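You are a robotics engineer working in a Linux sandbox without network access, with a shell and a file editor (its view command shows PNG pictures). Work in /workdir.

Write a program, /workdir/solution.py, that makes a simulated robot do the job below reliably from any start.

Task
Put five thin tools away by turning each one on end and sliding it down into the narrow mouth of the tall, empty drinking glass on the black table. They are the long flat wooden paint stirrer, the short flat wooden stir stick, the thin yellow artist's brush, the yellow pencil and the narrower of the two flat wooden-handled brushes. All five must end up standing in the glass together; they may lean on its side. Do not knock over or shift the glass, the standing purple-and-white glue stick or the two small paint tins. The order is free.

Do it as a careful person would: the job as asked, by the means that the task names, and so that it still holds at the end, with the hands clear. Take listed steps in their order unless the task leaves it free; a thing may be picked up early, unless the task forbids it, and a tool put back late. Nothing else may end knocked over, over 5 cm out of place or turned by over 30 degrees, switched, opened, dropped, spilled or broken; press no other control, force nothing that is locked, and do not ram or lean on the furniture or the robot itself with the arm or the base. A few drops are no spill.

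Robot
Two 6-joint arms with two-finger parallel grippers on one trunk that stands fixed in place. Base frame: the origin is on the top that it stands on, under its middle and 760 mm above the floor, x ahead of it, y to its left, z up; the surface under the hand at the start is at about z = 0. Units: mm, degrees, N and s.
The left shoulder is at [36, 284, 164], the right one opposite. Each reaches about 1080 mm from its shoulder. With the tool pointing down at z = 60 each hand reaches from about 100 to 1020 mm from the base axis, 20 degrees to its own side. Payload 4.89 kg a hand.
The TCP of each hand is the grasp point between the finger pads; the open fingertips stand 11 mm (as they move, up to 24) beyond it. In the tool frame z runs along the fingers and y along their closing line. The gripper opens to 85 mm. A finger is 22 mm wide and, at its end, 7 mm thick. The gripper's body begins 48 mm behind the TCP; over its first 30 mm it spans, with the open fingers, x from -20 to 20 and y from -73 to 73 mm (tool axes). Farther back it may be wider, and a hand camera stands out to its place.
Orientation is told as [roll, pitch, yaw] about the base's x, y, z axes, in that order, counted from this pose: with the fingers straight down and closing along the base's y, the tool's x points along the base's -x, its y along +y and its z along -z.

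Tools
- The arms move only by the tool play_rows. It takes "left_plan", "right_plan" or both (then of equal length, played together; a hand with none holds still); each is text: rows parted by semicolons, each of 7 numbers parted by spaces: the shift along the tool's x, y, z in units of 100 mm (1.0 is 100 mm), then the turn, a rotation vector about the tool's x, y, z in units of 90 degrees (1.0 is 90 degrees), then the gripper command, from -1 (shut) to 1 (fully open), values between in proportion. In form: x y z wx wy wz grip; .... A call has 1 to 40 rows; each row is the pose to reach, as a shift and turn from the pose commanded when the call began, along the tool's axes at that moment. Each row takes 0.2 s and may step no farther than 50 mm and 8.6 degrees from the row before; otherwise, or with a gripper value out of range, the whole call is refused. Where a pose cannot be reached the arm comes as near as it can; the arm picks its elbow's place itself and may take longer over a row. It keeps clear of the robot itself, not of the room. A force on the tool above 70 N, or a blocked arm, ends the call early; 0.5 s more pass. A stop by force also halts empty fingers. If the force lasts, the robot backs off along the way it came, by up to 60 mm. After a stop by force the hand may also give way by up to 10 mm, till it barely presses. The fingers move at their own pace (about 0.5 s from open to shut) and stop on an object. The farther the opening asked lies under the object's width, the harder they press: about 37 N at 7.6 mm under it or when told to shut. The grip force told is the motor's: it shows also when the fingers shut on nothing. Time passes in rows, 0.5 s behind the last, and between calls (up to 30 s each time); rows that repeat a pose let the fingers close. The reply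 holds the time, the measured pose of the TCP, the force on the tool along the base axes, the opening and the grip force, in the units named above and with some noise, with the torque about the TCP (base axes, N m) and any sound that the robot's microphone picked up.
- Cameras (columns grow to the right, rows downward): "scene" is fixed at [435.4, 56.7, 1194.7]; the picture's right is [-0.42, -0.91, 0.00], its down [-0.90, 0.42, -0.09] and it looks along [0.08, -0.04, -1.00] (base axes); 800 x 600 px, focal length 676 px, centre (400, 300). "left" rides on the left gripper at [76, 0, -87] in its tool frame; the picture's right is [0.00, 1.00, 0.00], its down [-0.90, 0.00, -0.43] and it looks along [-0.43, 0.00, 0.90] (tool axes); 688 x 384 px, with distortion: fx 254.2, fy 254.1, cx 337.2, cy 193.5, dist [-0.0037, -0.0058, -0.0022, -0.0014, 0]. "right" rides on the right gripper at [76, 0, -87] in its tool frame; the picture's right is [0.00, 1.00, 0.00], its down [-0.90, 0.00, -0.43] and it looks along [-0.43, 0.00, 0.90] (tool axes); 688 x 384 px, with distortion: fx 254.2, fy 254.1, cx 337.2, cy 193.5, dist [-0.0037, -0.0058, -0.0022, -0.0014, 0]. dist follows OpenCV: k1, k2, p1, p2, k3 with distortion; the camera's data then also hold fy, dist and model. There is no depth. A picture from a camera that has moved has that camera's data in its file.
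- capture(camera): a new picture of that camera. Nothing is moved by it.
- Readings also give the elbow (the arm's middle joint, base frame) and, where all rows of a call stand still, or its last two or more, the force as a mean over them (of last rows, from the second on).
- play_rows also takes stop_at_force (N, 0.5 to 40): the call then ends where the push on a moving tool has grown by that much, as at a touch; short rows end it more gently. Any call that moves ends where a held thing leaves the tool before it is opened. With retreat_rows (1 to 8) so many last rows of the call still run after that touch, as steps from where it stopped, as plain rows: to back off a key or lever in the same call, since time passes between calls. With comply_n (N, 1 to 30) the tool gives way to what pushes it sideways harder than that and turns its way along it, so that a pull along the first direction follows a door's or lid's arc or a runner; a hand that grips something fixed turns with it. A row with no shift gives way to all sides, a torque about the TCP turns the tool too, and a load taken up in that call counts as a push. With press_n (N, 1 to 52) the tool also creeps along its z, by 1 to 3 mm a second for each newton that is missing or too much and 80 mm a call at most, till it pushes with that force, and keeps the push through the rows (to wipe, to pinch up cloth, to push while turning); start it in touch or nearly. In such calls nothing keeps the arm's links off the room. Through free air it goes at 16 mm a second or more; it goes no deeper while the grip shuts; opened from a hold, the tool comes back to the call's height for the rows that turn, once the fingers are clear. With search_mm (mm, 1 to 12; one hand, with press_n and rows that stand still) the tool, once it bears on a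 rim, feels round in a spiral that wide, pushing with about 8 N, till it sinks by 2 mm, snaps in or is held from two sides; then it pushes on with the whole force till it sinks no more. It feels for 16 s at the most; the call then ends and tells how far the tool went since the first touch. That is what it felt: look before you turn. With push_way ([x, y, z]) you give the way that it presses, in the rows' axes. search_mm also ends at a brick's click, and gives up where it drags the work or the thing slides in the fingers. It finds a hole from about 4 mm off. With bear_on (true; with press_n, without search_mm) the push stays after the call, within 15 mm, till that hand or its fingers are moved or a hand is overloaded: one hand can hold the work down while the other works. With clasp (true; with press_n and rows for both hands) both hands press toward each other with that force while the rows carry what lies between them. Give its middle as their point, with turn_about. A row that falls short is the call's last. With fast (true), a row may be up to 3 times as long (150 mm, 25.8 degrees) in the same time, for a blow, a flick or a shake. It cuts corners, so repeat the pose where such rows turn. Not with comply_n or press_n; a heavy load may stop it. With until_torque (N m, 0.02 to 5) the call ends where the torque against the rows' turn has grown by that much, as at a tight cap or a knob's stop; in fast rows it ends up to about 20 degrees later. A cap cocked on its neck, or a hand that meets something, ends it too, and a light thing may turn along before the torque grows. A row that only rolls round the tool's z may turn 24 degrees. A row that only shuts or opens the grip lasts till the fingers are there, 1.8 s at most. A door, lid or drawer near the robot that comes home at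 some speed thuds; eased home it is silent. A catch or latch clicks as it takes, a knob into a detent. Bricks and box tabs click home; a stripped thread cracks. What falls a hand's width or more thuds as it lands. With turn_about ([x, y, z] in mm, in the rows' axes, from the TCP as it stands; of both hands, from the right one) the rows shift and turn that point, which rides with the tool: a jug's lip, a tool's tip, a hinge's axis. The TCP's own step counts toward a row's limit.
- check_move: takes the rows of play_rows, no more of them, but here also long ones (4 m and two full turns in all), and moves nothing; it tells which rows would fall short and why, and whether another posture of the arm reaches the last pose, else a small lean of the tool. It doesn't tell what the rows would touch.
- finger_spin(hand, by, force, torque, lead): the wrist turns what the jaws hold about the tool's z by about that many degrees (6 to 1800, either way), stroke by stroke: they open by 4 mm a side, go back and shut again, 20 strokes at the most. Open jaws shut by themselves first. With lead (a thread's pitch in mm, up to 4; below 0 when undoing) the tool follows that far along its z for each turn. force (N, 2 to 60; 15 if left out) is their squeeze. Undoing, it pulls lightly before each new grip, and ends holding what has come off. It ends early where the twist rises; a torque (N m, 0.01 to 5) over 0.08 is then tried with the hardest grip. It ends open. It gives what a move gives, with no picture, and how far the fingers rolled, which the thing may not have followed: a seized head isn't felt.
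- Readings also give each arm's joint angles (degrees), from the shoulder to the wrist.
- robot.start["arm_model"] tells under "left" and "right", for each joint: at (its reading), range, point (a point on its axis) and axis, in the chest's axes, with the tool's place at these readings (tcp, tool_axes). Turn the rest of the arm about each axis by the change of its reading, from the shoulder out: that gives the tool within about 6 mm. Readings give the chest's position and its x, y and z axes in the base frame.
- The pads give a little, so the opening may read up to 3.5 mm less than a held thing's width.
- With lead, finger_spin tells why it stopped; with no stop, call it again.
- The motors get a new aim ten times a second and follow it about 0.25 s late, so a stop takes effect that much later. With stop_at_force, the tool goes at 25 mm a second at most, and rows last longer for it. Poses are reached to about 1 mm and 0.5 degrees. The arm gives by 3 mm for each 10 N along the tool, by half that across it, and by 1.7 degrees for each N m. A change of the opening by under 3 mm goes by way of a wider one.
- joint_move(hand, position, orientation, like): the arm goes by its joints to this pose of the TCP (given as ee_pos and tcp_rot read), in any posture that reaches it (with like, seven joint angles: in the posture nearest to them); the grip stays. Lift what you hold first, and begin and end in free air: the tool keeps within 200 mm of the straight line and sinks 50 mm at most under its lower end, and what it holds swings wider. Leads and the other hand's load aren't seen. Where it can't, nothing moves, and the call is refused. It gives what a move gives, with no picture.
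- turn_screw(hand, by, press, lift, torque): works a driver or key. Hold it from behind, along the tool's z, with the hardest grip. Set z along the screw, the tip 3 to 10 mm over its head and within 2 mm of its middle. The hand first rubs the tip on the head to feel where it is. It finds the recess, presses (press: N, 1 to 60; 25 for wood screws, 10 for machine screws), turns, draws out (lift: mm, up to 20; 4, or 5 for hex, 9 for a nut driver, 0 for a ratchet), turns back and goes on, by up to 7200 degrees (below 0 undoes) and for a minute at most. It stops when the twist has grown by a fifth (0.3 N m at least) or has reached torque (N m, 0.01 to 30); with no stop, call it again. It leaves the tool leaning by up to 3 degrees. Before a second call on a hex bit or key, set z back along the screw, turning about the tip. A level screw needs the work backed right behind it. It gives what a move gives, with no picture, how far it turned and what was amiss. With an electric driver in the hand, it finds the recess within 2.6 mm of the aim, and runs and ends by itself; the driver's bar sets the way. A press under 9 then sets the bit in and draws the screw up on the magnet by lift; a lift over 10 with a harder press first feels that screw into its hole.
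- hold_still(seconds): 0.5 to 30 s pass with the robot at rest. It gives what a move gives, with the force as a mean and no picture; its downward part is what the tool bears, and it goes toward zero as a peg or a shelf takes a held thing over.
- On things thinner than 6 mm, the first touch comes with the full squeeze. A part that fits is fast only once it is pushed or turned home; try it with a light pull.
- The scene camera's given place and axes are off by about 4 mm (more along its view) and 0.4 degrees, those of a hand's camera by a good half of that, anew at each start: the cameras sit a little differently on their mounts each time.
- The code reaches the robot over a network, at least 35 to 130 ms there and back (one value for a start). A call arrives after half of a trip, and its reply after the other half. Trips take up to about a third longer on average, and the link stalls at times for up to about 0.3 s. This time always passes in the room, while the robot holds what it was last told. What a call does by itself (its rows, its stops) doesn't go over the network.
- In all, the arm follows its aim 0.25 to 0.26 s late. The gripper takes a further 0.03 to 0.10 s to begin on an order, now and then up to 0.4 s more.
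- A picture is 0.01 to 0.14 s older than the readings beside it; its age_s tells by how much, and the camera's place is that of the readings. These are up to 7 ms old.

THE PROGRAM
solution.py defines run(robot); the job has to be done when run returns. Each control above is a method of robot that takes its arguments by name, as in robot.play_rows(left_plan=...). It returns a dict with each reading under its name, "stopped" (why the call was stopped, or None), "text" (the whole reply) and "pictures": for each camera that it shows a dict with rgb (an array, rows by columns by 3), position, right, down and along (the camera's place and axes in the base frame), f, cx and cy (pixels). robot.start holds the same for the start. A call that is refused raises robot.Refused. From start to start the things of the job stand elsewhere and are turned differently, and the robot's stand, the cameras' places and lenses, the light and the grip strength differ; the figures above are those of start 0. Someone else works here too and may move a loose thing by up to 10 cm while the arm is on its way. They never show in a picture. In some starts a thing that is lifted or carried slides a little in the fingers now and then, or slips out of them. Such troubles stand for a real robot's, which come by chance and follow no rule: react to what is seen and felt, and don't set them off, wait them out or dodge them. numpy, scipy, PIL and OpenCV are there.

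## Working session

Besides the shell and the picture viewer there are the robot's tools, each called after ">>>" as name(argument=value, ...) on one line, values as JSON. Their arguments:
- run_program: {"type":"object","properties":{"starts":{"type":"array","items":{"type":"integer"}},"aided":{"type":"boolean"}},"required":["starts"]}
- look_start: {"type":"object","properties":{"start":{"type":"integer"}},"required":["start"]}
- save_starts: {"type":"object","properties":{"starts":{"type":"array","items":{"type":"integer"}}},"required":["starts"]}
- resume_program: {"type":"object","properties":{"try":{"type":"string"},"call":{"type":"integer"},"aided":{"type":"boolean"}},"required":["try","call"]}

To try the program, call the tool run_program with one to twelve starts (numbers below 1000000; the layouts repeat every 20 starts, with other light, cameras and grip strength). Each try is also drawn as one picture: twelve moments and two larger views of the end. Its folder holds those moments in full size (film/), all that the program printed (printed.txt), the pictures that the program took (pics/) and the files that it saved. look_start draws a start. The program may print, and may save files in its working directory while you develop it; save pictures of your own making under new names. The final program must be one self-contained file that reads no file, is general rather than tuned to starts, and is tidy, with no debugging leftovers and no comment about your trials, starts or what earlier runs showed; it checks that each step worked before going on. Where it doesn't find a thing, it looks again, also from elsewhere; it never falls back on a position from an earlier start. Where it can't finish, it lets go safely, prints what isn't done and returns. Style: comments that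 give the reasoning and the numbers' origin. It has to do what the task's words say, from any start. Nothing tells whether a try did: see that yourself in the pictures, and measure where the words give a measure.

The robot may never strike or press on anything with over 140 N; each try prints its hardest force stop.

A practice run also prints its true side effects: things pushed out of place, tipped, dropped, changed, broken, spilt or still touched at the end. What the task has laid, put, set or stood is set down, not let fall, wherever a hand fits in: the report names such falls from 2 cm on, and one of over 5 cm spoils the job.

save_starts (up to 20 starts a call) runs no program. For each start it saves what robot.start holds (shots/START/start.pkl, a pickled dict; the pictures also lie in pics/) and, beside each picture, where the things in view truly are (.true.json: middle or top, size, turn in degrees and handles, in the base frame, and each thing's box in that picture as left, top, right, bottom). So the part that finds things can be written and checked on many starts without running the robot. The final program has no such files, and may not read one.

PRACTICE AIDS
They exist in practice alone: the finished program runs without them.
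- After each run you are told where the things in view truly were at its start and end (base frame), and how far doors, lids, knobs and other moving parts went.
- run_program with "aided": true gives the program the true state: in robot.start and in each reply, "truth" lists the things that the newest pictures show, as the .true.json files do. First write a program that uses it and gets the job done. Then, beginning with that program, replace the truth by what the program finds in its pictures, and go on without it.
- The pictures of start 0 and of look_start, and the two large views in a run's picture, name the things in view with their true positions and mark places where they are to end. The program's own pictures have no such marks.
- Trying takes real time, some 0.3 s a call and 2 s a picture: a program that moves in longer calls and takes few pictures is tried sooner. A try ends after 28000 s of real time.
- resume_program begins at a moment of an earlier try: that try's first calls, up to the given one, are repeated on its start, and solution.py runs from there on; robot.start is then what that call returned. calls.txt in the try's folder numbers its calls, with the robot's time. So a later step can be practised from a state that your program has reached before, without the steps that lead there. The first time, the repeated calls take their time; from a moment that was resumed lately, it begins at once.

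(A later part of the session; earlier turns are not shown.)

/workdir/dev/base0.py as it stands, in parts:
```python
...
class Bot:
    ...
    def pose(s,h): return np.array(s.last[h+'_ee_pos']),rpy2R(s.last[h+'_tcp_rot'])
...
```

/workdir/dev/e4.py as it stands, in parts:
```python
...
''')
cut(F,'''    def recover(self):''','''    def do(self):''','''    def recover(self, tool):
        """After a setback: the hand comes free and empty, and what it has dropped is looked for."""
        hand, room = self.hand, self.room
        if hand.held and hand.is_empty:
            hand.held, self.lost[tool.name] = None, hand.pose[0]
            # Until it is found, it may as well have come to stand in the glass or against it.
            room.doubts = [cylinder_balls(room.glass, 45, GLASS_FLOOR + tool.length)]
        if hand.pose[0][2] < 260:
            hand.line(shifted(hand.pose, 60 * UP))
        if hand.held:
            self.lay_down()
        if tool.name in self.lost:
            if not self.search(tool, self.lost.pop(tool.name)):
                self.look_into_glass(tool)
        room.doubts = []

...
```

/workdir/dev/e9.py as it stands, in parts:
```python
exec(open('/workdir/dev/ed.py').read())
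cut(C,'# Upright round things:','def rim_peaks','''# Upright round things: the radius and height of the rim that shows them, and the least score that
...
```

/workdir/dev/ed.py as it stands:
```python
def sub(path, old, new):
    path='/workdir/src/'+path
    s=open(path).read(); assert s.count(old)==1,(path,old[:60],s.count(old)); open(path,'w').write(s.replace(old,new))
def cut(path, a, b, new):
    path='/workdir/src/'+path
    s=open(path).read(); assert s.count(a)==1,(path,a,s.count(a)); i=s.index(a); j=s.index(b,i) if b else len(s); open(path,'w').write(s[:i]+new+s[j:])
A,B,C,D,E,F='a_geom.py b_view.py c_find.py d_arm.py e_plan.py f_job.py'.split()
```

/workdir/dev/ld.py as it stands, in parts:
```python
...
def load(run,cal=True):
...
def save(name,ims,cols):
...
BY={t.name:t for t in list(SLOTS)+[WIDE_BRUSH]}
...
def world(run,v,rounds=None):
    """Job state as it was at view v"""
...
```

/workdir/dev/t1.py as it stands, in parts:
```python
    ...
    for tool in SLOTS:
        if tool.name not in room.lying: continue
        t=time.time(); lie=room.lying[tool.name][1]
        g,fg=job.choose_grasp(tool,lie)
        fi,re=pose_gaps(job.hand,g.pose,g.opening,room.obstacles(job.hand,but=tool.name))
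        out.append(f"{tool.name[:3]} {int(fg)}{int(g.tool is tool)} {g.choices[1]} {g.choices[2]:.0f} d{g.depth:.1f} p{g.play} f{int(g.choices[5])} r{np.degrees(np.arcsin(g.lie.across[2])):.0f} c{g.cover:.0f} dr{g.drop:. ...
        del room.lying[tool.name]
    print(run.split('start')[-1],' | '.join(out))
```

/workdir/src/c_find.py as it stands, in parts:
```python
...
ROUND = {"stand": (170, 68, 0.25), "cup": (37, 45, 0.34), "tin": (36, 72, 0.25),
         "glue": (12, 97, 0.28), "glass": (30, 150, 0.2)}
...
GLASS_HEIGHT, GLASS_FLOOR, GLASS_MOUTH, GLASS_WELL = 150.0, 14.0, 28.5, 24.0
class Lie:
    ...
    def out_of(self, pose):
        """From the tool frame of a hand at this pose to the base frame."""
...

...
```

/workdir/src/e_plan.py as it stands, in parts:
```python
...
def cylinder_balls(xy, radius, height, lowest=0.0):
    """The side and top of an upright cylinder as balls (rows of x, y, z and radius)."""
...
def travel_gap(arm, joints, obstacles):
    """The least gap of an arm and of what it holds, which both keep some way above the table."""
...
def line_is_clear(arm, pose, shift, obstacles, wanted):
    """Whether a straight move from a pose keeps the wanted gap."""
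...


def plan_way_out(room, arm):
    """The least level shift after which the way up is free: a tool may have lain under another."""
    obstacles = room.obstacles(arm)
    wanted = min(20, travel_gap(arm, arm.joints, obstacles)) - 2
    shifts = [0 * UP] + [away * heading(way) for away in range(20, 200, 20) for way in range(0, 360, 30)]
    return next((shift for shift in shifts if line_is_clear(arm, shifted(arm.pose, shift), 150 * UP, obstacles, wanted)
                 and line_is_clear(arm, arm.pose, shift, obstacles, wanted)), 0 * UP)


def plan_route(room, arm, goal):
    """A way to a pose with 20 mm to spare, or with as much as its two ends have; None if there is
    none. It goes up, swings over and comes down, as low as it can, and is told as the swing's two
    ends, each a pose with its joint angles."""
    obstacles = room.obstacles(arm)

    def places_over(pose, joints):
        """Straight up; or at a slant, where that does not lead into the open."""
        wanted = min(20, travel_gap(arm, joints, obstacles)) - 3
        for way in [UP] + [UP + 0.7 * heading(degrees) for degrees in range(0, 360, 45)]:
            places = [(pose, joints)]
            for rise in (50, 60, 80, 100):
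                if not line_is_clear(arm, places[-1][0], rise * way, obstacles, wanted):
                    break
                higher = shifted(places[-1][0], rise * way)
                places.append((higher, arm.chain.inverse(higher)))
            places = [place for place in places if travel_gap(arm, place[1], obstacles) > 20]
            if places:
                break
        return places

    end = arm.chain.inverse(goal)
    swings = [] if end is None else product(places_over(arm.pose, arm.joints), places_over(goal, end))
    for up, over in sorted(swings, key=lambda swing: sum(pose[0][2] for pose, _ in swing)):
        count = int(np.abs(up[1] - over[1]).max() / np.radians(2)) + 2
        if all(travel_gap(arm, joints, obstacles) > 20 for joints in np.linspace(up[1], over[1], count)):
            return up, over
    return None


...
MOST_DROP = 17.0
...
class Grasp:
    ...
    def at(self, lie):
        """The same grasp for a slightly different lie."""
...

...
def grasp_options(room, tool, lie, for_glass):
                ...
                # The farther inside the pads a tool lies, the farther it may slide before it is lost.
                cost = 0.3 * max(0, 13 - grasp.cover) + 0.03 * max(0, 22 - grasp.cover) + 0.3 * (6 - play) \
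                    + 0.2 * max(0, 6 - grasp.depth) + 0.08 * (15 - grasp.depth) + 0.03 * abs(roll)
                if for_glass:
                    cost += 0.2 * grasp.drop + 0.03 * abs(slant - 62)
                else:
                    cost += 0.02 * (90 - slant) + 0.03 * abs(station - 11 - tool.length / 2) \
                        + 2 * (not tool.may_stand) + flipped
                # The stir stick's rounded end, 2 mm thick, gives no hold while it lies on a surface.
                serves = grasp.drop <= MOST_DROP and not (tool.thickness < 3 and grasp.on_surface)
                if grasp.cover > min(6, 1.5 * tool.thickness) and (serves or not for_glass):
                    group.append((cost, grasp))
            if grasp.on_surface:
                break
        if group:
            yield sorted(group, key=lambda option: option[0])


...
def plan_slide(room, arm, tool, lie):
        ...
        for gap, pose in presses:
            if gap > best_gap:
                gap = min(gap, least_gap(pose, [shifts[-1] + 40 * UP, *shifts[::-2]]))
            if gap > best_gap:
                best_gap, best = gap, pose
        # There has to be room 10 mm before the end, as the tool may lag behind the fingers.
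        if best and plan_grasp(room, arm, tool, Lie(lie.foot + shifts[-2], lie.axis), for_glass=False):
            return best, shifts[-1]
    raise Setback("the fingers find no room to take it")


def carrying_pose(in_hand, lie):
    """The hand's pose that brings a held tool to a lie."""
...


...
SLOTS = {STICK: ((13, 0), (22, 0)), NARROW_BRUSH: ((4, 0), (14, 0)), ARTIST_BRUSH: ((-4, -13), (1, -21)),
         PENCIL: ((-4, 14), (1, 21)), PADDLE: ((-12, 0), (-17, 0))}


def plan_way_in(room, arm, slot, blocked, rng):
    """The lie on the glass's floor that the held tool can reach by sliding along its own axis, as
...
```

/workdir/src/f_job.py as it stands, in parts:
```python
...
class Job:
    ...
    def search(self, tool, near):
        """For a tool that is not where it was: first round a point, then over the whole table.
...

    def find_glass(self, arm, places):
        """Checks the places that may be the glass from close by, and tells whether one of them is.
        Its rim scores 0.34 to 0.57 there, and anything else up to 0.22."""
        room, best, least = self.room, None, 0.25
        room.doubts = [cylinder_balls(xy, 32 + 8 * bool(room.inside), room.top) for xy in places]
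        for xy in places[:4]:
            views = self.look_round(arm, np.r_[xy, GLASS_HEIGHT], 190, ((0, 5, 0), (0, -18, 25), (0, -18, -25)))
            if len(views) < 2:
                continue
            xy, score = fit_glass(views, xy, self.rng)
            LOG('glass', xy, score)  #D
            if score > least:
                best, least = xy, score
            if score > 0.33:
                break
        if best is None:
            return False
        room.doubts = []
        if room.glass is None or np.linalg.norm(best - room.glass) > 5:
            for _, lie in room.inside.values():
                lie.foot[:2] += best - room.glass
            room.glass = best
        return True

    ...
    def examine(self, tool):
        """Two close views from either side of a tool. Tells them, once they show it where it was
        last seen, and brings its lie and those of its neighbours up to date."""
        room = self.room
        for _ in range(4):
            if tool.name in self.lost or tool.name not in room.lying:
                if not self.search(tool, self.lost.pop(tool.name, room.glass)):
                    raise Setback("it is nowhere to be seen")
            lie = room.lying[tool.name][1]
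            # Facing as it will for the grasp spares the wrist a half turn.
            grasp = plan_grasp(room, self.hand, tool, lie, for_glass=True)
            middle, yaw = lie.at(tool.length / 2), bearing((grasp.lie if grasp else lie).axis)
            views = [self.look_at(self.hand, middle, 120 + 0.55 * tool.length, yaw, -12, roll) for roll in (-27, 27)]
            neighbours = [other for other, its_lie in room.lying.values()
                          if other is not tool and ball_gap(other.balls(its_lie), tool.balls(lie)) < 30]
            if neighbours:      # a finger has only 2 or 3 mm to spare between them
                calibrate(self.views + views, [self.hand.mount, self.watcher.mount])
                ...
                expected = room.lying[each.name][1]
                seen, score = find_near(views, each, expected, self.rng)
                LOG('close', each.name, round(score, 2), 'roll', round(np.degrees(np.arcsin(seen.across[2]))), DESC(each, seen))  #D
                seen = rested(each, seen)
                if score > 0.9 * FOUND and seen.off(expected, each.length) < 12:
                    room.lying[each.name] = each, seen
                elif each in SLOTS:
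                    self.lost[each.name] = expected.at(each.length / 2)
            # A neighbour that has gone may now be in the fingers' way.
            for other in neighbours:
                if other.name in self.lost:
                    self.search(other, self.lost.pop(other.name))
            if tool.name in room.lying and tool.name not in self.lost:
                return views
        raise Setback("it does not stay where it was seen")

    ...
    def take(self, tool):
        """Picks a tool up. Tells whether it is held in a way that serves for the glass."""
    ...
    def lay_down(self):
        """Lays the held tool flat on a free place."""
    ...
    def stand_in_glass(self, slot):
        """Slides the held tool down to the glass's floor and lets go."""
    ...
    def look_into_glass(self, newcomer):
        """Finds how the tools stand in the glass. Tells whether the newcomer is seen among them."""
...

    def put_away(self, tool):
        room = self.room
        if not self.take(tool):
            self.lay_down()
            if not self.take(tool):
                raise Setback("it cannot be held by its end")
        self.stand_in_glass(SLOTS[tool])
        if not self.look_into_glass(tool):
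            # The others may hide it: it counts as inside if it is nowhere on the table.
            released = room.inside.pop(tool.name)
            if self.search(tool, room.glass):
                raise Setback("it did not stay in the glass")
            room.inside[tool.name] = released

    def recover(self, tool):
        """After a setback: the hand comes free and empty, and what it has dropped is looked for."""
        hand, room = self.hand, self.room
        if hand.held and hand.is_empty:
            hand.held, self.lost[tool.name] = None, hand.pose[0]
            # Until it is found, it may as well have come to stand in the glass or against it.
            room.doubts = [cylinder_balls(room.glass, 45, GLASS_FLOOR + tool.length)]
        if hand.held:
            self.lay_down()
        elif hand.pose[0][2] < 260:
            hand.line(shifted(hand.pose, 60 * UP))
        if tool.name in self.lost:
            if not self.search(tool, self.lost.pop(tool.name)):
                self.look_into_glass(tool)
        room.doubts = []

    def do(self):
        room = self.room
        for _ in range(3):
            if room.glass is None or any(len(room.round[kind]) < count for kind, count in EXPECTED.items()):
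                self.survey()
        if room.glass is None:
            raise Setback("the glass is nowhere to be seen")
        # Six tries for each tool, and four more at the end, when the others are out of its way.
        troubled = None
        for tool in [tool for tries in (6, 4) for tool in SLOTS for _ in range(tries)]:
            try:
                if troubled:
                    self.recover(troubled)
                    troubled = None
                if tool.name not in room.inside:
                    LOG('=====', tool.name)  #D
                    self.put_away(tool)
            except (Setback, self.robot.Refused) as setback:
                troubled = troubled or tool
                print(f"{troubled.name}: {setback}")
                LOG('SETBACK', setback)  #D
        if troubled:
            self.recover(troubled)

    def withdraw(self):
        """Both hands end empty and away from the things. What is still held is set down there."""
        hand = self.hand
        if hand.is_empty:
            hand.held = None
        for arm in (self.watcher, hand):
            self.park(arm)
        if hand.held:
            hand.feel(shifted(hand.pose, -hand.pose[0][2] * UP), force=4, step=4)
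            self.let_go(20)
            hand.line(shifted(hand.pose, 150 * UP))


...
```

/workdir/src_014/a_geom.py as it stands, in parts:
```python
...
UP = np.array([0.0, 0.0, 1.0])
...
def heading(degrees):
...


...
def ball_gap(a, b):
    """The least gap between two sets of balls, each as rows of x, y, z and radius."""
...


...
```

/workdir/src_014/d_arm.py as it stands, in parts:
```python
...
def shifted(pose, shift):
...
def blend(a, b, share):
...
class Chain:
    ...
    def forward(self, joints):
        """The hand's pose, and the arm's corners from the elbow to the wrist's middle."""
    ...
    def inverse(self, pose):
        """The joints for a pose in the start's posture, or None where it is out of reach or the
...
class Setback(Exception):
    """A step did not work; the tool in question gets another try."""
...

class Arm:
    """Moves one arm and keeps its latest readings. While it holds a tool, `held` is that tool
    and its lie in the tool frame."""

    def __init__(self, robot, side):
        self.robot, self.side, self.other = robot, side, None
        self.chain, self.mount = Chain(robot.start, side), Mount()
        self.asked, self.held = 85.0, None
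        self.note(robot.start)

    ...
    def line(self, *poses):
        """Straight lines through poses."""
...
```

View /workdir/pics/a.png

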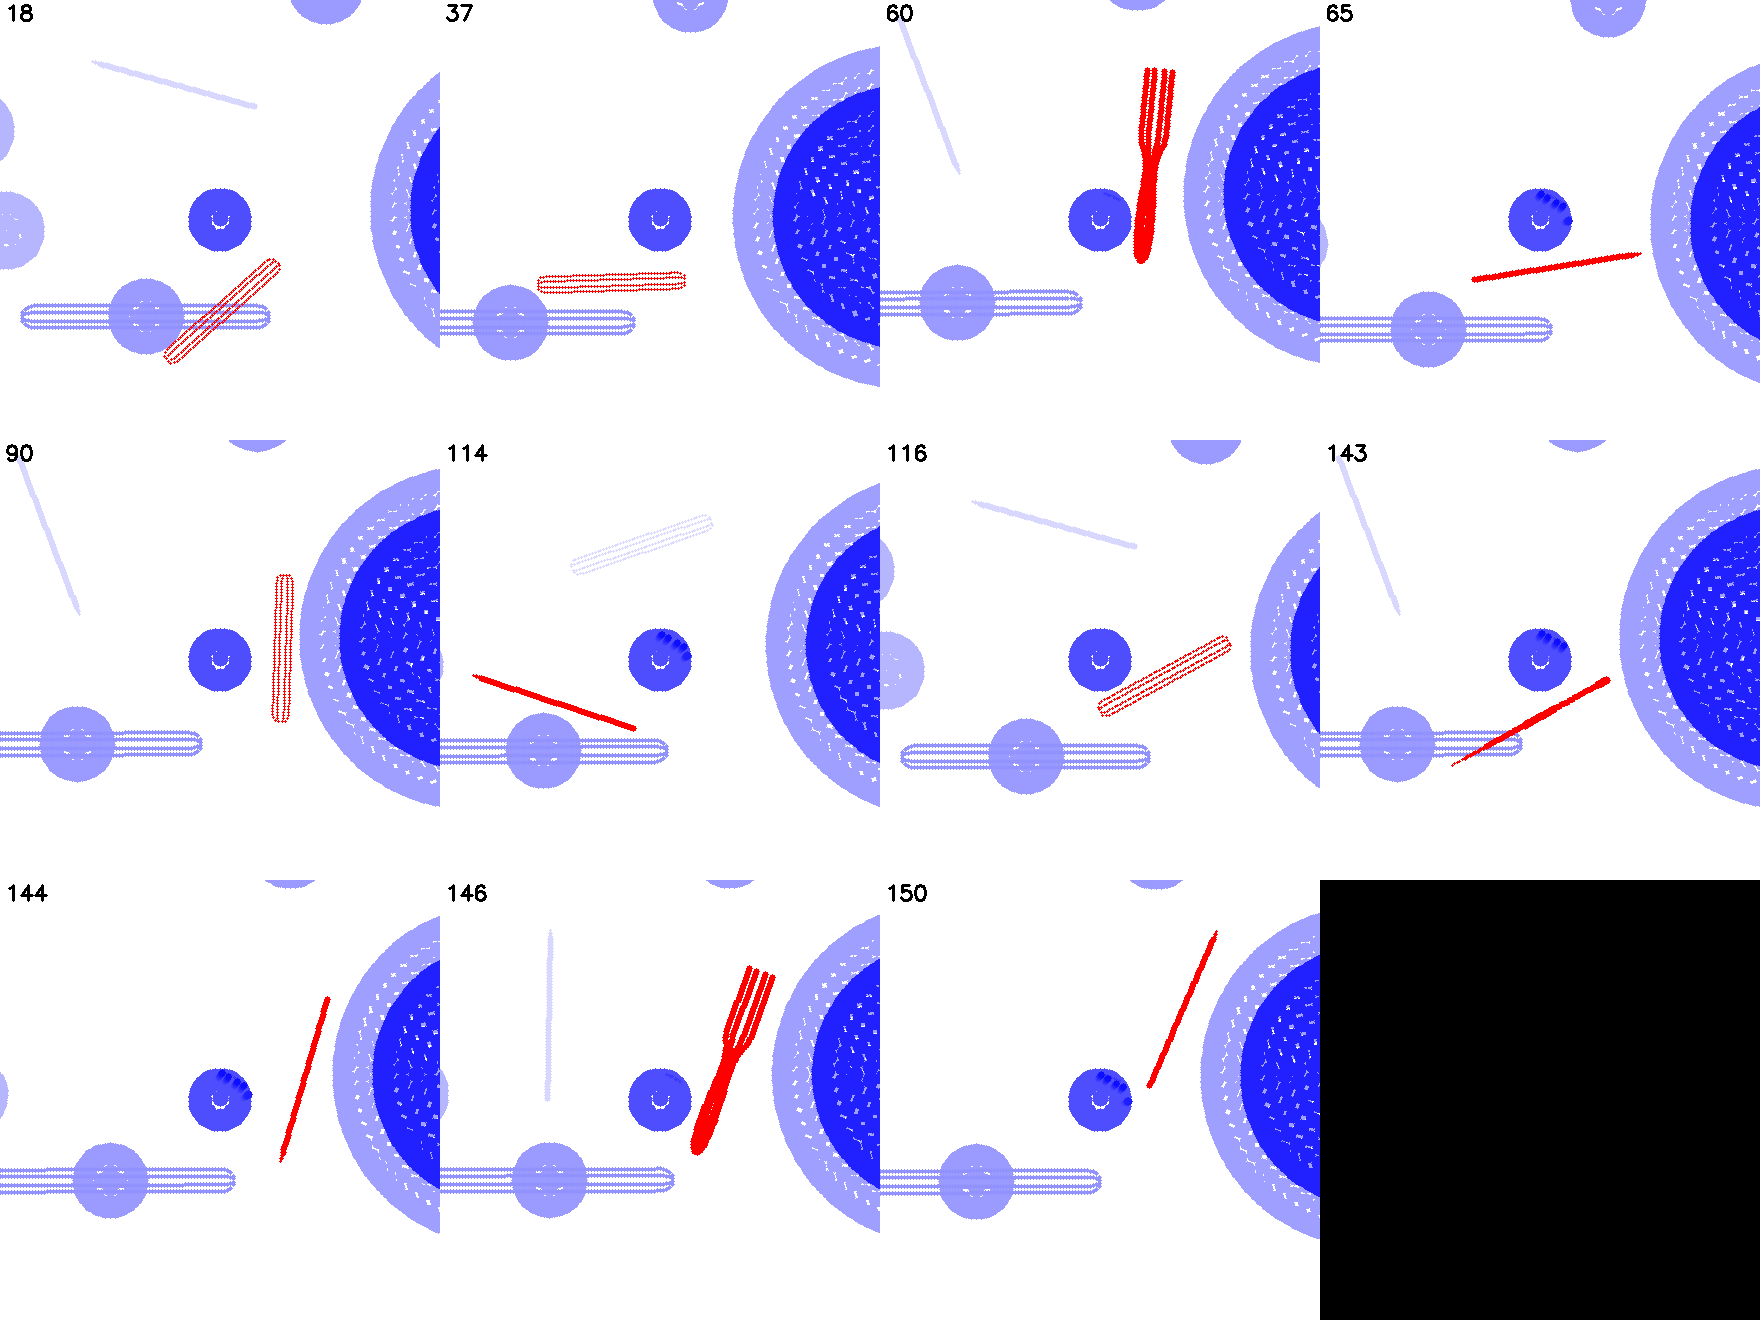

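```bash
cd /workdir && cat > dev/t17.py <<'E'
exec(open('/workdir/dev/ld.py').read())
LOG=lambda *a:None
class T: pass
def exposure(job,route,goal):
    arm=job.hand; tool,ih=arm.held; (up,a),(over,b)=route
    P=[blend(arm.pose,up,s) for s in np.linspace(0,1,4)]+[arm.chain.forward(a+s*(b-a))[0] for s in np.linspace(0,1,20)]+[blend(over,goal,s) for s in np.linspace(0,1,4)]
    return np.array([np.linalg.norm(ih.out_of(p).at(tool.length/2)[:2]-job.room.round['stand'][0]) for p in P])
for run in sorted(glob.glob('runs/01[25]_*')):
    fs=sorted(glob.glob(run+'/[0-9]*.pkl'))
    for f,g in zip(fs,fs[1:]):
        if not(f.endswith('take.pkl') and 'glass_has' in g): continue
        v=T(); v.tag=f.split('/')[-1][:-4]; job=world(run,v)
        if not job.hand.held: continue
        tool=job.hand.held[0]; job.hand.asked=0
        lie,_=plan_way_in(job.room,job.hand,SLOTS[BY[tool.name]],[],job.rng)
        goal=shifted(carrying_pose(job.hand.held[1],lie),(job.room.top+11)*lie.axis)
        t=time.time(); r=plan_route(job.room,job.hand,goal); t=time.time()-t
        if r is None: print(run[5:],tool.name,'no route'); continue
        d=exposure(job,r,goal)
        if d.min()<215 or t>3: print(run[5:],tool.name,int(d.min()),round((d<170).mean(),2),(r[0][0][0]-job.hand.pose[0]).round(),(r[1][0][0]-goal[0]).round(),round(t,1))
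E
timeout 500 python3 dev/t17.py
```

```text
012_start11 artist's brush 133 0.32 [  0.   0. 110.] [0. 0. 0.] 0.3
012_start12 artist's brush 133 0.32 [  0.   0. 110.] [0. 0. 0.] 0.3
012_start13 narrow brush 184 0.0 [0. 0. 0.] [ 0.  0. 50.] 0.6
012_start13 artist's brush 112 0.43 [  0.   0. 110.] [  0.   0. 110.] 0.5
012_start14 artist's brush 122 0.36 [  0.   0. 110.] [ 0.  0. 50.] 0.4
012_start15 narrow brush 210 0.0 [0. 0. 0.] [0. 0. 0.] 0.3
012_start15 artist's brush 128 0.36 [  0.   0. 110.] [0. 0. 0.] 0.2
012_start7 artist's brush 135 0.29 [  0.   0. 110.] [0. 0. 0.] 0.2
015_start101 narrow brush 204 0.0 [0. 0. 0.] [ 0.  0. 50.] 0.4
015_start103 artist's brush 137 0.25 [  0.   0. 110.] [0. 0. 0.] 0.2
015_start104 artist's brush 130 0.32 [  0.   0. 110.] [0. 0. 0.] 0.2
015_start108 artist's brush 140 0.25 [  0.   0. 110.] [0. 0. 0.] 0.2
015_start116 artist's brush 127 0.36 [  0.   0. 110.] [0. 0. 0.] 0.2
015_start119 artist's brush 117 0.43 [  0.   0. 110.] [  0.   0. 110.] 0.3
```

```bash
cd /workdir && cat > dev/e10.py <<'E'
exec(open('/workdir/dev/ed.py').read())
cut(E,'def plan_way_out(','def plan_route(','''def plan_way_out(room, arm):
    """A level shift after which the way up is free, as a tool may have lain under another. It also
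    draws the tool away from the stand, so that it is not carried over the bottles there: the
    swing to the glass bulges out by about 100 mm."""
    obstacles = room.obstacles(arm)
    wanted = min(20, travel_gap(arm, arm.joints, obstacles)) - 2
    middle = arm.held[1].out_of(arm.pose).at(arm.held[0].length / 2)

    def cost(shift):
        return np.linalg.norm(shift) + sum(2 * max(0, ROUND["stand"][0] + 130 - np.linalg.norm((middle + shift)[:2] - xy))
                                           for xy in room.round["stand"])

    shifts = [0 * UP] + [away * heading(way) for away in range(20, 200, 20) for way in range(0, 360, 30)]
    return next((shift for shift in sorted(shifts, key=cost) if line_is_clear(arm, arm.pose, shift, obstacles, wanted)
                 and line_is_clear(arm, shifted(arm.pose, shift), 150 * UP, obstacles, wanted)), 0 * UP)


''')
E
python3 dev/e10.py; python3 - <<'E'
s=open('/workdir/dev/t17.py').read()
s=s.replace("        lie,_=plan_way_in","        job.hand.pose=shifted(job.hand.pose,-25*UP); job.hand.joints=job.hand.chain.inverse(job.hand.pose); sh=plan_way_out(job.room,job.hand); job.hand.pose=shifted(job.hand.pose,sh+25*UP); job.hand.joints=job.hand.chain.inverse(job.hand.pose)\n        lie,_=plan_way_in").replace("if d.min()<215 or t>3: print(","if d.min()<215 or t>3 or sh.any(): print(sh.round(),")
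open('/workdir/dev/t17.py','w').write(s)
E
timeout 500 python3 dev/t17.py
```

```text
[-60.   0.   0.] 012_start11 artist's brush 153 0.21 [ 0.  0. 50.] [0. 0. 0.] 0.3
[-60.   0.   0.] 012_start12 artist's brush 154 0.18 [ 0.  0. 50.] [0. 0. 0.] 0.2
[0. 0. 0.] 012_start13 narrow brush 184 0.0 [0. 0. 0.] [ 0.  0. 50.] 0.4
[-60.   0.   0.] 012_start13 artist's brush 123 0.36 [ 0.  0. 50.] [ 0.  0. 50.] 0.2
[-60.   0.   0.] 012_start14 artist's brush 137 0.29 [ 0.  0. 50.] [ 0.  0. 50.] 0.2
[0. 0. 0.] 012_start15 narrow brush 210 0.0 [0. 0. 0.] [0. 0. 0.] 0.3
[-60.   0.   0.] 012_start15 artist's brush 147 0.25 [ 0.  0. 50.] [0. 0. 0.] 0.2
[-10.  17.   0.] 012_start15 pencil 294 0.0 [0. 0. 0.] [0. 0. 0.] 0.2
[-60.   0.   0.] 012_start7 artist's brush 157 0.14 [ 0.  0. 50.] [ 0.  0. 50.] 0.2
[0. 0. 0.] 015_start101 narrow brush 204 0.0 [0. 0. 0.] [ 0.  0. 50.] 0.4
[-17.  10.   0.] 015_start103 narrow brush 242 0.0 [0. 0. 0.] [0. 0. 0.] 0.3
[-60.   0.   0.] 015_start103 artist's brush 164 0.11 [ 0.  0. 50.] [ 0.  0. 50.] 0.2
[-60.   0.   0.] 015_start104 artist's brush 149 0.21 [ 0.  0. 50.] [0. 0. 0.] 0.2
[-40.   0.   0.] 015_start108 artist's brush 152 0.18 [  0.   0. 110.] [0. 0. 0.] 0.2
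[-60.   0.   0.] 015_start116 artist's brush 146 0.25 [ 0.  0. 50.] [0. 0. 0.] 0.2
[-60.   0.   0.] 015_start119 artist's brush 131 0.32 [ 0.  0. 50.] [  0.   0. 110.] 0.3
```

```bash
cd /workdir && cat > dev/e11.py <<'E'
exec(open('/workdir/dev/ed.py').read())
cut(E,'def plan_way_out(','    shifts = [0 * UP] +','''def plan_way_out(room, arm):
    """A level shift after which the way up is free, as a tool may have lain under another. It also
    keeps the tool from being carried over the bottles on the stand: the swing to the glass bulges
    out by up to 80 mm."""
    obstacles = room.obstacles(arm)
    wanted = min(20, travel_gap(arm, arm.joints, obstacles)) - 2
    middle = arm.held[1].out_of(arm.pose).at(arm.held[0].length / 2)

    def cost(shift):
        halfway = ((middle + shift)[:2] + room.glass) / 2
        return np.linalg.norm(shift) + sum(4 * max(0, ROUND["stand"][0] + 80 - np.linalg.norm(halfway - xy))
                                           for xy in room.round["stand"])

''')
E
python3 dev/e11.py; timeout 500 python3 dev/t17.py
```

```text
[-50.  87.   0.] 012_start11 artist's brush 187 0.0 [0. 0. 0.] [0. 0. 0.] 0.2
[-40.  69.   0.] 012_start12 artist's brush 185 0.0 [0. 0. 0.] [ 0.  0. 50.] 0.2
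[-10.  17.   0.] 012_start13 narrow brush 191 0.0 [0. 0. 0.] [ 0.  0. 50.] 0.4
[-80. 139.   0.] 012_start13 artist's brush 173 0.0 [0. 0. 0.] [0. 0. 0.] 0.2
[-60. 104.   0.] 012_start14 artist's brush 179 0.0 [0. 0. 0.] [0. 0. 0.] 0.2
[0. 0. 0.] 012_start15 narrow brush 210 0.0 [0. 0. 0.] [0. 0. 0.] 0.3
[-60. 104.   0.] 012_start15 artist's brush 190 0.0 [0. 0. 0.] [0. 0. 0.] 0.2
[-10.  17.   0.] 012_start15 pencil 294 0.0 [0. 0. 0.] [0. 0. 0.] 0.2
[-30.  52.   0.] 012_start7 artist's brush 175 0.0 [ 0.  0. 50.] [0. 0. 0.] 0.2
[0. 0. 0.] 015_start101 narrow brush 204 0.0 [0. 0. 0.] [ 0.  0. 50.] 0.4
[-20.  35.   0.] 015_start103 artist's brush 171 0.0 [ 0.  0. 50.] [ 0.  0. 50.] 0.2
[-50.  87.   0.] 015_start104 artist's brush 184 0.0 [0. 0. 0.] [0. 0. 0.] 0.2
[-10.  17.   0.] 015_start108 artist's brush 154 0.18 [  0.   0. 110.] [0. 0. 0.] 0.2
[-60. 104.   0.] 015_start116 artist's brush 188 0.0 [0. 0. 0.] [0. 0. 0.] 0.2
[-80. 139.   0.] 015_start119 artist's brush 179 0.0 [0. 0. 0.] [0. 0. 0.] 0.2
```

```bash
cd /workdir && cat > dev/e12.py <<'E'
exec(open('/workdir/dev/ed.py').read())
sub(D,'''class Arm:
''','''class NoRoom(Setback):
    """The fingers cannot get at a tool."""


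class Arm:
''')
sub(E,'raise Setback("the fingers find no room to take it")','raise NoRoom("the fingers find no room to take it")')
sub(E,'''PADDLE: ((-12, 0), (-17, 0))}
''','''PADDLE: ((-12, 0), (-17, 0))}
TOOLS = {tool.name: tool for tool in SLOTS}
''')
sub(F,'''    def find_glass(self''','''    def find_lost(self):
        """Looks for each tool that has fallen or gone: on the table, or else in the glass."""
        while self.lost:
            name, near = self.lost.popitem()
            if not self.search(TOOLS[name], near):
                self.look_into_glass(TOOLS[name])
        self.room.doubts = []

    def find_glass(self''')
sub(F,'''        for _ in range(4):
            if tool.name in self.lost or tool.name not in room.lying:
                if not self.search(tool, self.lost.pop(tool.name, room.glass)):
                    raise Setback("it is nowhere to be seen")
''','''        if tool.name not in room.lying:
            self.lost[tool.name] = room.glass
            self.find_lost()
        for _ in range(4):
            if tool.name not in room.lying:
                raise Setback("it is not on the table")
''')
sub(F,'''            # A neighbour that has gone may now be in the fingers' way.
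            for other in neighbours:
                if other.name in self.lost:
                    self.search(other, self.lost.pop(other.name))
            if tool.name in room.lying and tool.name not in self.lost:
                return views
''','''            has_stayed = tool.name not in self.lost
            self.find_lost()        # also a neighbour, which may now be in the fingers' way
            if has_stayed and tool.name in room.lying:
                return views
''')
cut(F,'    def put_away(self','        self.stand_in_glass(SLOTS','''    def clear_round(self, tool):
        """Lays aside a tool that is in the way of this one. The higher it lies, the farther it
        hinders, as the hand widens upward."""
        balls = tool.balls(self.room.lying[tool.name][1])
        for other, lie in self.room.lying.values():
            if other in SLOTS and other is not tool \\
                    and ball_gap(other.balls(lie), balls) < 25 + 1.5 * lie.at(other.length / 2)[2]:
                self.take(other)
                self.lay_down()
                return

    def put_away(self, tool):
        room = self.room
        try:
            serves = self.take(tool)
        except NoRoom:
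            self.clear_round(tool)
            raise
        if not serves:
            self.lay_down()
            if not self.take(tool):
                raise Setback("it cannot be held by its end")
''')
cut(F,'    def recover(self','    def do(self','''    def recover(self):
        """After a setback: the hand comes free and empty, and what it has dropped is looked for."""
        hand, room = self.hand, self.room
        if hand.held and hand.is_empty:
            tool = hand.held[0]
            hand.held, self.lost[tool.name] = None, hand.pose[0]
            # Until it is found, it may as well have come to stand in the glass or against it.
            room.doubts = [cylinder_balls(room.glass, 45, GLASS_FLOOR + tool.length)]
        if hand.held:
            self.lay_down()
        elif hand.pose[0][2] < 260:
            hand.line(shifted(hand.pose, 60 * UP))
        self.find_lost()

''')
cut(F,'        troubled = None\n        for tool in','    def withdraw(','''        in_trouble = False
        for tool in [tool for tries in (6, 4) for tool in SLOTS for _ in range(tries)]:
            try:
                if in_trouble:
                    self.recover()
                    in_trouble = False
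                if tool.name not in room.inside:
                    LOG('=====', tool.name)  #D
                    self.put_away(tool)
            except (Setback, self.robot.Refused) as setback:
                in_trouble = True
                print(f"{tool.name}: {setback}")
                LOG('SETBACK', setback)  #D
        if in_trouble:
            self.recover()

''')
E
python3 dev/e12.py; cat > sec.sh <<'E'
#!/bin/bash
awk -v p="$2" '/=====/{on=($0~p)} on' /workdir/runs/$1/log.txt | grep -v "enamel\|^ \[\|calibrated\|round {" | sed 's/np.float64//g; s/np.int64//g; s/\(\.[0-9][0-9]\)[0-9]*/\1/g' | grep -v "   \. " | cut -c1-160
E
chmod +x sec.sh; for s in 119 101 103 104 108; do echo $s; ./sec.sh 015_start$s stick | grep -E "grasp |down |shut|SETBACK|laid|final" | tail -n +5 | cut -c1-130; done
```

```text
119
 154.6 SETBACK it slipped out of the fingers
 193.2 grasp False True (False, 50, (142), 3.5, 6, False) 0.5 roll 0 cover 3.0 drop 13.9 ((23.74), (9.32))
 200.8 final lie mid [737.3  38.4   1. ] yaw 76.9 tilt 0.0  || true [737.0, 38.0, 1.0] -103.0 0
 209.1 down [-0.44 -0.28 -0.76] [ 0.6 -0.1  0.6]
 210.7 shut 0.1 18.0 [1.  0.4 3.6]
 213.8 SETBACK the fingers did not close on it
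 222.6 grasp False True (False, 50, (142), 3.5, 6, False) 0.5 roll 0 cover 3.0 drop 13.9 ((29.91), (9.89))
 230.6 final lie mid [734.9  37.5   1. ] yaw 79.7 tilt 0.0  || true [735.0, 37.0, 1.0] -101.0 0
 235.1 down [ 0.23 -0.59 -0.86] [ 0.3 -0.1  0.8]
 236.7 shut 0.0 18.0 [-0.4 -0.3  4.2]
 239.7 SETBACK the fingers did not close on it
 248.5 grasp False True (False, 50, (130), 3.5, 6, False) 0.5 roll 0 cover 3.0 drop 25.9 ((22.80), (4.31))
 256.4 final lie mid [734.8  36.6   1. ] yaw 79.3 tilt 0.0  || true [735.0, 37.0, 1.0] -101.0 0
 261.5 down [-0.01  0.34 -0.86] [ 0.4  0.5 -0.1]
 263.1 shut 17.9 18.0 [ 0.1 -1.2  1. ]
 265.9 SETBACK it slipped out of the fingers
 302.2 grasp False True (False, 69, (46), 3.5, 6, False) 0.5 roll 0 cover 4.5 drop 113.5 ((21.47), (1.24))
 311.9 final lie mid [757.5  29.7   1. ] yaw 64.4 tilt 0.0  || true [758.0, 30.0, 1.0] -116.0 180
 320.2 down [-0.17 -0.49 -0.95] [ 0.3 -0.2  0.2]
 321.6 shut 18.1 18.0 [ 0.1 -0.2  1.8]
 323.9 lay down mid [828.  50.  73.] yaw 64.2 tilt 0.0  || true [758.0, 30.0, 51.0] -116.0 180
 331.5 laid True [0.48 0.03 0.1 ] [-0.1  0.4  0.3]
 344.1 grasp True True (False, 62, (150), 10, 6, False) 10 roll 0 cover 13.1 drop 8.4 ((21.90), (50.52))
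 352.5 final lie mid [828.6  50.7  72.8] yaw 64.4 tilt 0.2  || true [829.0, 51.0, 73.0] -116.0 179
 358.3 down [-0.24 -0.53 -0.36] [-0.2  0.  -0.3]
 359.7 shut 18.2 18.0 [-0.4 -0.1  0.7]
101
 159.0 SETBACK it slipped out of the fingers
 197.2 grasp False True (False, 69, (34), 3.5, 6, False) 0.5 roll 0 cover 4.5 drop 125.5 ((25.95), (3.09))
 204.3 final lie mid [756.7  46.2   1. ] yaw 61.5 tilt 0.0  || true [757.0, 46.0, 1.0] -119.0 0
 209.7 down [ 0.02 -0.22 -0.95] [-1.   0.7  0.4]
 211.3 shut 17.9 18.0 [-1.   0.   1.8]
 213.8 lay down mid [830.  50.  73.] yaw 61.2 tilt 0.0  || true [756.0, 47.0, 51.0] -119.0 0
 221.9 laid True [-0.02  0.61 -0.2 ] [-0.2  0.3  0.4]
 234.8 grasp True True (False, 62, (150), 10, 6, False) 10 roll 0 cover 13.1 drop 8.4 ((21.01), (49.82))
 243.4 final lie mid [830.4  50.8  73.5] yaw 61.1 tilt -1.4  || true [830.0, 51.0, 73.0] -119.0 0
 251.0 down [-0.88 -0.19 -0.47] [-0.1 -1.   0.3]
 252.4 shut 18.2 18.0 [-0.2 -0.4 -1.1]
103
 144.6 SETBACK it slipped out of the fingers
 179.7 grasp False True (False, 69, (124), 3.5, 6, False) 0.5 roll 0 cover 4.5 drop 35.5 ((32.27), 11.05)
 186.2 final lie mid [787.5  51.8   1. ] yaw -168.2 tilt 0.0  || true [787.0, 52.0, 1.0] -168.0 0
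 190.2 down [ 0.16 -0.85 -0.95] [-0.3 -0.1  1.4]
 191.6 shut 17.8 18.0 [-0.8  0.6  2.2]
 193.8 lay down mid [830.   0.  73.] yaw -168.1 tilt -0.0  || true [787.0, 52.0, 50.0] -169.0 1
 201.4 laid True [ 0.9  -0.36 -0.6 ] [0.3 0.4 0.1]
 233.6 grasp True True (False, 62, (150), 10, 6, False) 10 roll 0 cover 13.1 drop 8.4 ((19.77), (23.22))
 239.5 final lie mid [830.7  -1.2  72.8] yaw -168.7 tilt -0.4  || true [831.0, -1.0, 73.0] -169.0 0
 246.1 down [-0.93 -0.29  1.26] [ 0.4 -0.3 -0.4]
 247.5 shut 17.8 18.0 [0.  0.4 0.3]
104
 143.2 SETBACK it slipped out of the fingers
 174.0 grasp False True (False, 69, (34), 3.5, 6, False) 0.5 roll 0 cover 4.5 drop 125.5 ((30.23), (9.99))
 180.3 final lie mid [751.5  58.    1. ] yaw 48.6 tilt 0.0  || true [752.0, 58.0, 1.0] -132.0 0
 186.5 down [ 0.26 -0.43 -0.85] [-1.2  0.8  0.7]
 187.9 shut 18.1 18.0 [0.  0.6 1.3]
 190.0 lay down mid [830.  50.  73.] yaw 68.6 tilt 0.0  || true [751.0, 58.0, 50.0] -132.0 0
 197.6 laid True [ 0.17  0.19 -0.3 ] [-0.2 -0.3  1.6]
 214.4 grasp True True (False, 62, (150), 10, 6, False) 10 roll 0 cover 13.1 drop 8.4 ((20.83), (49.97))
 227.8 final lie mid [830.2  50.3  73.1] yaw 68.2 tilt -0.1  || true [830.0, 50.0, 73.0] -112.0 0
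 234.4 down [ 0.09  0.3  -0.37] [-0.5  0.   0.4]
 235.8 shut 18.0 18.0 [0.5 0.3 0.1]
108
 142.0 SETBACK it slipped out of the fingers
 174.1 grasp False False (False, 69, (88.0), 3.5, 6, False) 0.5 roll 0 cover 4.5 drop 71.5 ((20.70), (19.67))
 187.6 final lie mid [731.6 219.8   1. ] yaw -110.5 tilt 0.0  || true [732.0, 220.0, 1.0] -110.0 180
 191.9 down [ 0.43  0.53 -0.75] [-0.2  0.3 -0.2]
 193.3 shut 18.1 18.0 [ 1.1 -1.3  1.2]
 195.6 lay down mid [780.  50.  73.] yaw -110.7 tilt -0.0  || true [732.0, 221.0, 52.0] -110.0 180
 204.1 laid True [ 0.35 -0.71 -0.2 ] [-0.1  0.3  1.9]
 223.4 grasp True True (False, 62, (150), 10, 6, False) 10 roll 0 cover 13.1 drop 8.4 ((21.43), (43.79))
 239.2 grasp True True (False, 62, (150), 10, 6, False) 10 roll 0 cover 13.1 drop 8.4 ((21.16), (43.83))
 259.3 grasp True False (False, 69, (150.0), 10, 6, False) 10 roll 0 cover 13.3 drop 9.5 ((18.67), (23.35))
 265.4 final lie mid [779.5  50.8  73.8] yaw -110.2 tilt 0.7  || true [780.0, 50.0, 73.0] -110.0 180
 275.2 down [-0.31  0.6  -0.89] [ 0.4  0.2 -0.6]
 276.6 shut 18.1 18.0 [-0.6 -0.2 -0.8]
```

```bash
cd /workdir && cat > dev/e13.py <<'E'
exec(open('/workdir/dev/ed.py').read())
sub(E,'''                # The stir stick's rounded end, 2 mm thick, gives no hold while it lies on a surface.
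                serves = grasp.drop <= MOST_DROP and not (tool.thickness < 3 and grasp.on_surface)
                if grasp.cover > min(6, 1.5 * tool.thickness) and (serves or not for_glass):
''','''                # The stir stick's rounded end, 2 mm thick, gives no hold while it lies on a surface.
                holds = grasp.cover > min(6, 1.5 * tool.thickness) \\
                    and not (tool.thickness < 3 and grasp.on_surface and station > tool.length - 15)
                if holds and (grasp.drop <= MOST_DROP or not for_glass):
''')
E
python3 dev/e13.py; ./sec.sh 015_start108 stick | awk '$1>204 && $1<270'; ./sec.sh 015_start103 stick | awk '$1>201 && $1<240';  ./sec.sh 015_start108 artist | head -20; grep -h "last look" runs/01[2-5]*/log.txt | awk '{print $4}' | sort -n | awk '{a[NR]=$1} END{print NR, a[1],a[2],a[3],a[5],a[10],a[int(NR/2)]}'
```

```text
 204.1       TRUE wooden stir stick [780.0, 50.0, 73.0] -110.0 180 [72.0, 74.0]
 204.1 laid True [ 0.35 -0.71 -0.2 ] [-0.1  0.3  1.9]
 223.4 close stir stick 0.63 roll 0 mid [780.   50.8  73.3] yaw 69.9 tilt -0.2  || true [780.0, 50.0, 73.0] -110.0 180
 223.4 grasp True True (False, 62, (150), 10, 6, False) 10 roll 0 cover 13.1 drop 8.4 ((21.43), (43.79))
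 230.0 last look 0.16 0.16 [ 0.43 -0.18  0.    0.07 -0.05  0.  ]
 239.2 close stir stick 0.63 roll -1 mid [779.6  50.7  73.1] yaw 69.9 tilt -0.2  || true [780.0, 50.0, 73.0] -110.0 180
 239.2 grasp True True (False, 62, (150), 10, 6, False) 10 roll 0 cover 13.1 drop 8.4 ((21.16), (43.83))
 245.8 last look 0.19 0.18 [ 0.51 -0.16  0.01  0.24 -0.06  0.  ]
 259.3 close stir stick 0.67 roll -4 mid [779.6  51.1  73.7] yaw 69.5 tilt -1.3  || true [780.0, 50.0, 73.0] -110.0 180
 259.3 grasp True False (False, 69, (150.0), 10, 6, False) 10 roll 0 cover 13.3 drop 9.5 ((18.67), (23.35))
 265.4 last look 0.64 0.61 [-0.76 -0.43 -0.02  0.48 -0.88  0.07]
 265.4 final lie mid [779.5  50.8  73.8] yaw -110.2 tilt 0.7  || true [780.0, 50.0, 73.0] -110.0 180
 201.4       TRUE wooden stir stick [831.0, -1.0, 73.0] -169.0 0 [72.0, 74.0]
 201.4 laid True [ 0.9  -0.36 -0.6 ] [0.3 0.4 0.1]
 233.6 close stir stick 0.65 roll -1 mid [830.9  -1.4  72.7] yaw -168.7 tilt -0.3  || true [831.0, -1.0, 73.0] -169.0 0
 233.6 grasp True True (False, 62, (150), 10, 6, False) 10 roll 0 cover 13.1 drop 8.4 ((19.77), (23.22))
 239.5 last look 0.66 0.65 [0.01 0.36 0.01 0.   0.36 0.01]
 239.5 final lie mid [830.7  -1.2  72.8] yaw -168.7 tilt -0.4  || true [831.0, -1.0, 73.0] -169.0 0
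 595.4 ===== artist's brush
 617.7 close artist's brush 0.56 roll -1 mid [ 311.3 -161.    38.8] yaw -0.2 tilt 24.7  || true [312.0, -161.0, 39.0] 0.0 24
 631.5 spot artist's brush 0.56 False mid [ 311.7 -161.2   39.1] yaw -0.2 tilt 25.2  || true [312.0, -161.0, 39.0] 0.0 24
 643.8 close artist's brush 0.57 roll 0 mid [ 311.7 -161.3   38.7] yaw -0.4 tilt 24.2  || true [312.0, -161.0, 39.0] 0.0 24
 643.8 grasp True True (False, 76, (162), 10, 6, False) 10 roll 0 cover 22.7 drop 0.0 ((4.93), (12.99))
 649.8 last look 0.56 0.55 [ 0.44 -0.18  0.2   0.44  0.35  0.2 ]
 649.8 final lie mid [ 311.8 -161.3   38.8] yaw -0.4 tilt 24.1  || true [312.0, -161.0, 39.0] 0.0 24
 652.3       TRUE wide chip brush [327.0, -237.0, 40.0] -10.0 26 [-5.0, 86.0]
 656.5       TRUE wide chip brush [325.0, -239.0, 40.0] -10.0 26 [-5.0, 84.0]
 656.5 down [0.4  0.56 0.27] [-1.   0.5 -0.9]
 658.0       TRUE yellow artist brush [310.0, -161.0, 39.0] 0.0 23 [0.0, 78.0]
 658.0 shut 8.8 7.82 [-1.5 -0.2 -0.2]
 659.0       TRUE yellow artist brush [301.0, -162.0, 62.0] 0.0 23 [23.0, 102.0]
 659.0 way out [0. 0. 0.]
 660.3       TRUE yellow artist brush [301.0, -161.0, 87.0] 0.0 23 [48.0, 127.0]
 660.3 way in 8.9 ab [[ -1.08 -17.58]
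 669.9       TRUE yellow artist brush [547.0, 212.0, 321.0] -128.0 90 [231.0, 411.0]
 678.1 glass check 0.5 [-3.07 -0.92] [(269.0)]
 686.0 in hand 0.6 [0.64, 0.54] [-0.77 -0.14  2.76 -0.75 -0.5   0.66] mid [545.8 212.3 321.5] yaw -124.9 tilt 88.8  || true [547.0, 212.0, 321.0] -128.0 90
 686.0 way in 9.2 ab [[  1.66 -17.54]
263 0.02 0.02 0.06 0.14 0.2 0.44
```

```bash
cd /workdir && for r in runs/01[2-5]*; do awk -v r=$r '/=====/{t=$3" "$4} /last look/ && $4<0.28{print r,t,$0}' $r/log.txt; done | cut -c6-130; cat > dev/t18.py <<'E'
exec(open('/workdir/dev/ld.py').read())
V=load('runs/015_start108',cal=False)
T=[v for v in V if 'take' in v.tag]
print([v.tag for v in T][:8])
save('a.png',[v.rgb for v in T[4:8]],2)
E
python3 dev/t18.py
```

```text
012_start13 pencil   443.6 last look 0.06 0.01 [ 10.24 -24.65  -0.    22.56 -19.17  -0.  ]
013_start2 pencil   419.4 last look 0.02 0.02 [ 4.03  1.81 -0.    4.02  1.73 -0.  ]
013_start7 stir stick 1573.5 last look 0.24 0.06 [-4.58  6.51 -0.01 -1.95  0.44 -0.01]
014_start1 stir stick  287.9 last look 0.2 0.19 [-0.08  0.43  0.    0.51  0.2  -0.  ]
014_start1 stir stick  410.6 last look 0.19 0.18 [-0.02  0.25  0.    0.45  0.1  -0.  ]
014_start1 stir stick 1056.3 last look 0.24 0.24 [-0.47 -0.1   0.   -0.04 -0.21 -0.  ]
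014_start1 stir stick 1169.3 last look 0.21 0.21 [-0.11 -0.03  0.    0.14 -0.11 -0.  ]
014_start18 stir stick  186.0 last look 0.18 0.14 [ 1.45  0.47 -0.    1.13  1.03  0.  ]
014_start18 stir stick  384.2 last look 0.25 0.23 [-0.07  0.25  0.   -0.11  0.3   0.  ]
014_start19 stir stick  296.3 last look 0.23 0.22 [-0.24 -0.69  0.    0.41 -0.79 -0.  ]
014_start19 stir stick  323.8 last look 0.14 0.14 [ 0.05 -0.18 -0.    0.16 -0.19 -0.  ]
014_start19 stir stick  397.6 last look 0.24 0.22 [-0.08  1.67  0.    0.63  1.58 -0.  ]
014_start19 stir stick 1198.7 last look 0.26 0.26 [ 0.13  0.03 -0.   -0.08  0.04  0.  ]
014_start2 pencil   572.1 last look 0.02 0.02 [ 1.18  3.46 -0.    0.39 -2.32  0.  ]
015_start103 stir stick  124.4 last look 0.25 0.24 [-0.3   0.02 -0.   -0.46  0.02 -0.01]
015_start103 pencil   597.0 last look 0.07 0.01 [  1.61 -14.15  -0.    -0.68 -14.25   0.  ]
015_start108 stir stick  230.0 last look 0.16 0.16 [ 0.43 -0.18  0.    0.07 -0.05  0.  ]
015_start108 stir stick  245.8 last look 0.19 0.18 [ 0.51 -0.16  0.01  0.24 -0.06  0.  ]
['042_take', '048_take', '068_take', '074_take', '089_take', '098_take', '107_take', '117_take']
```

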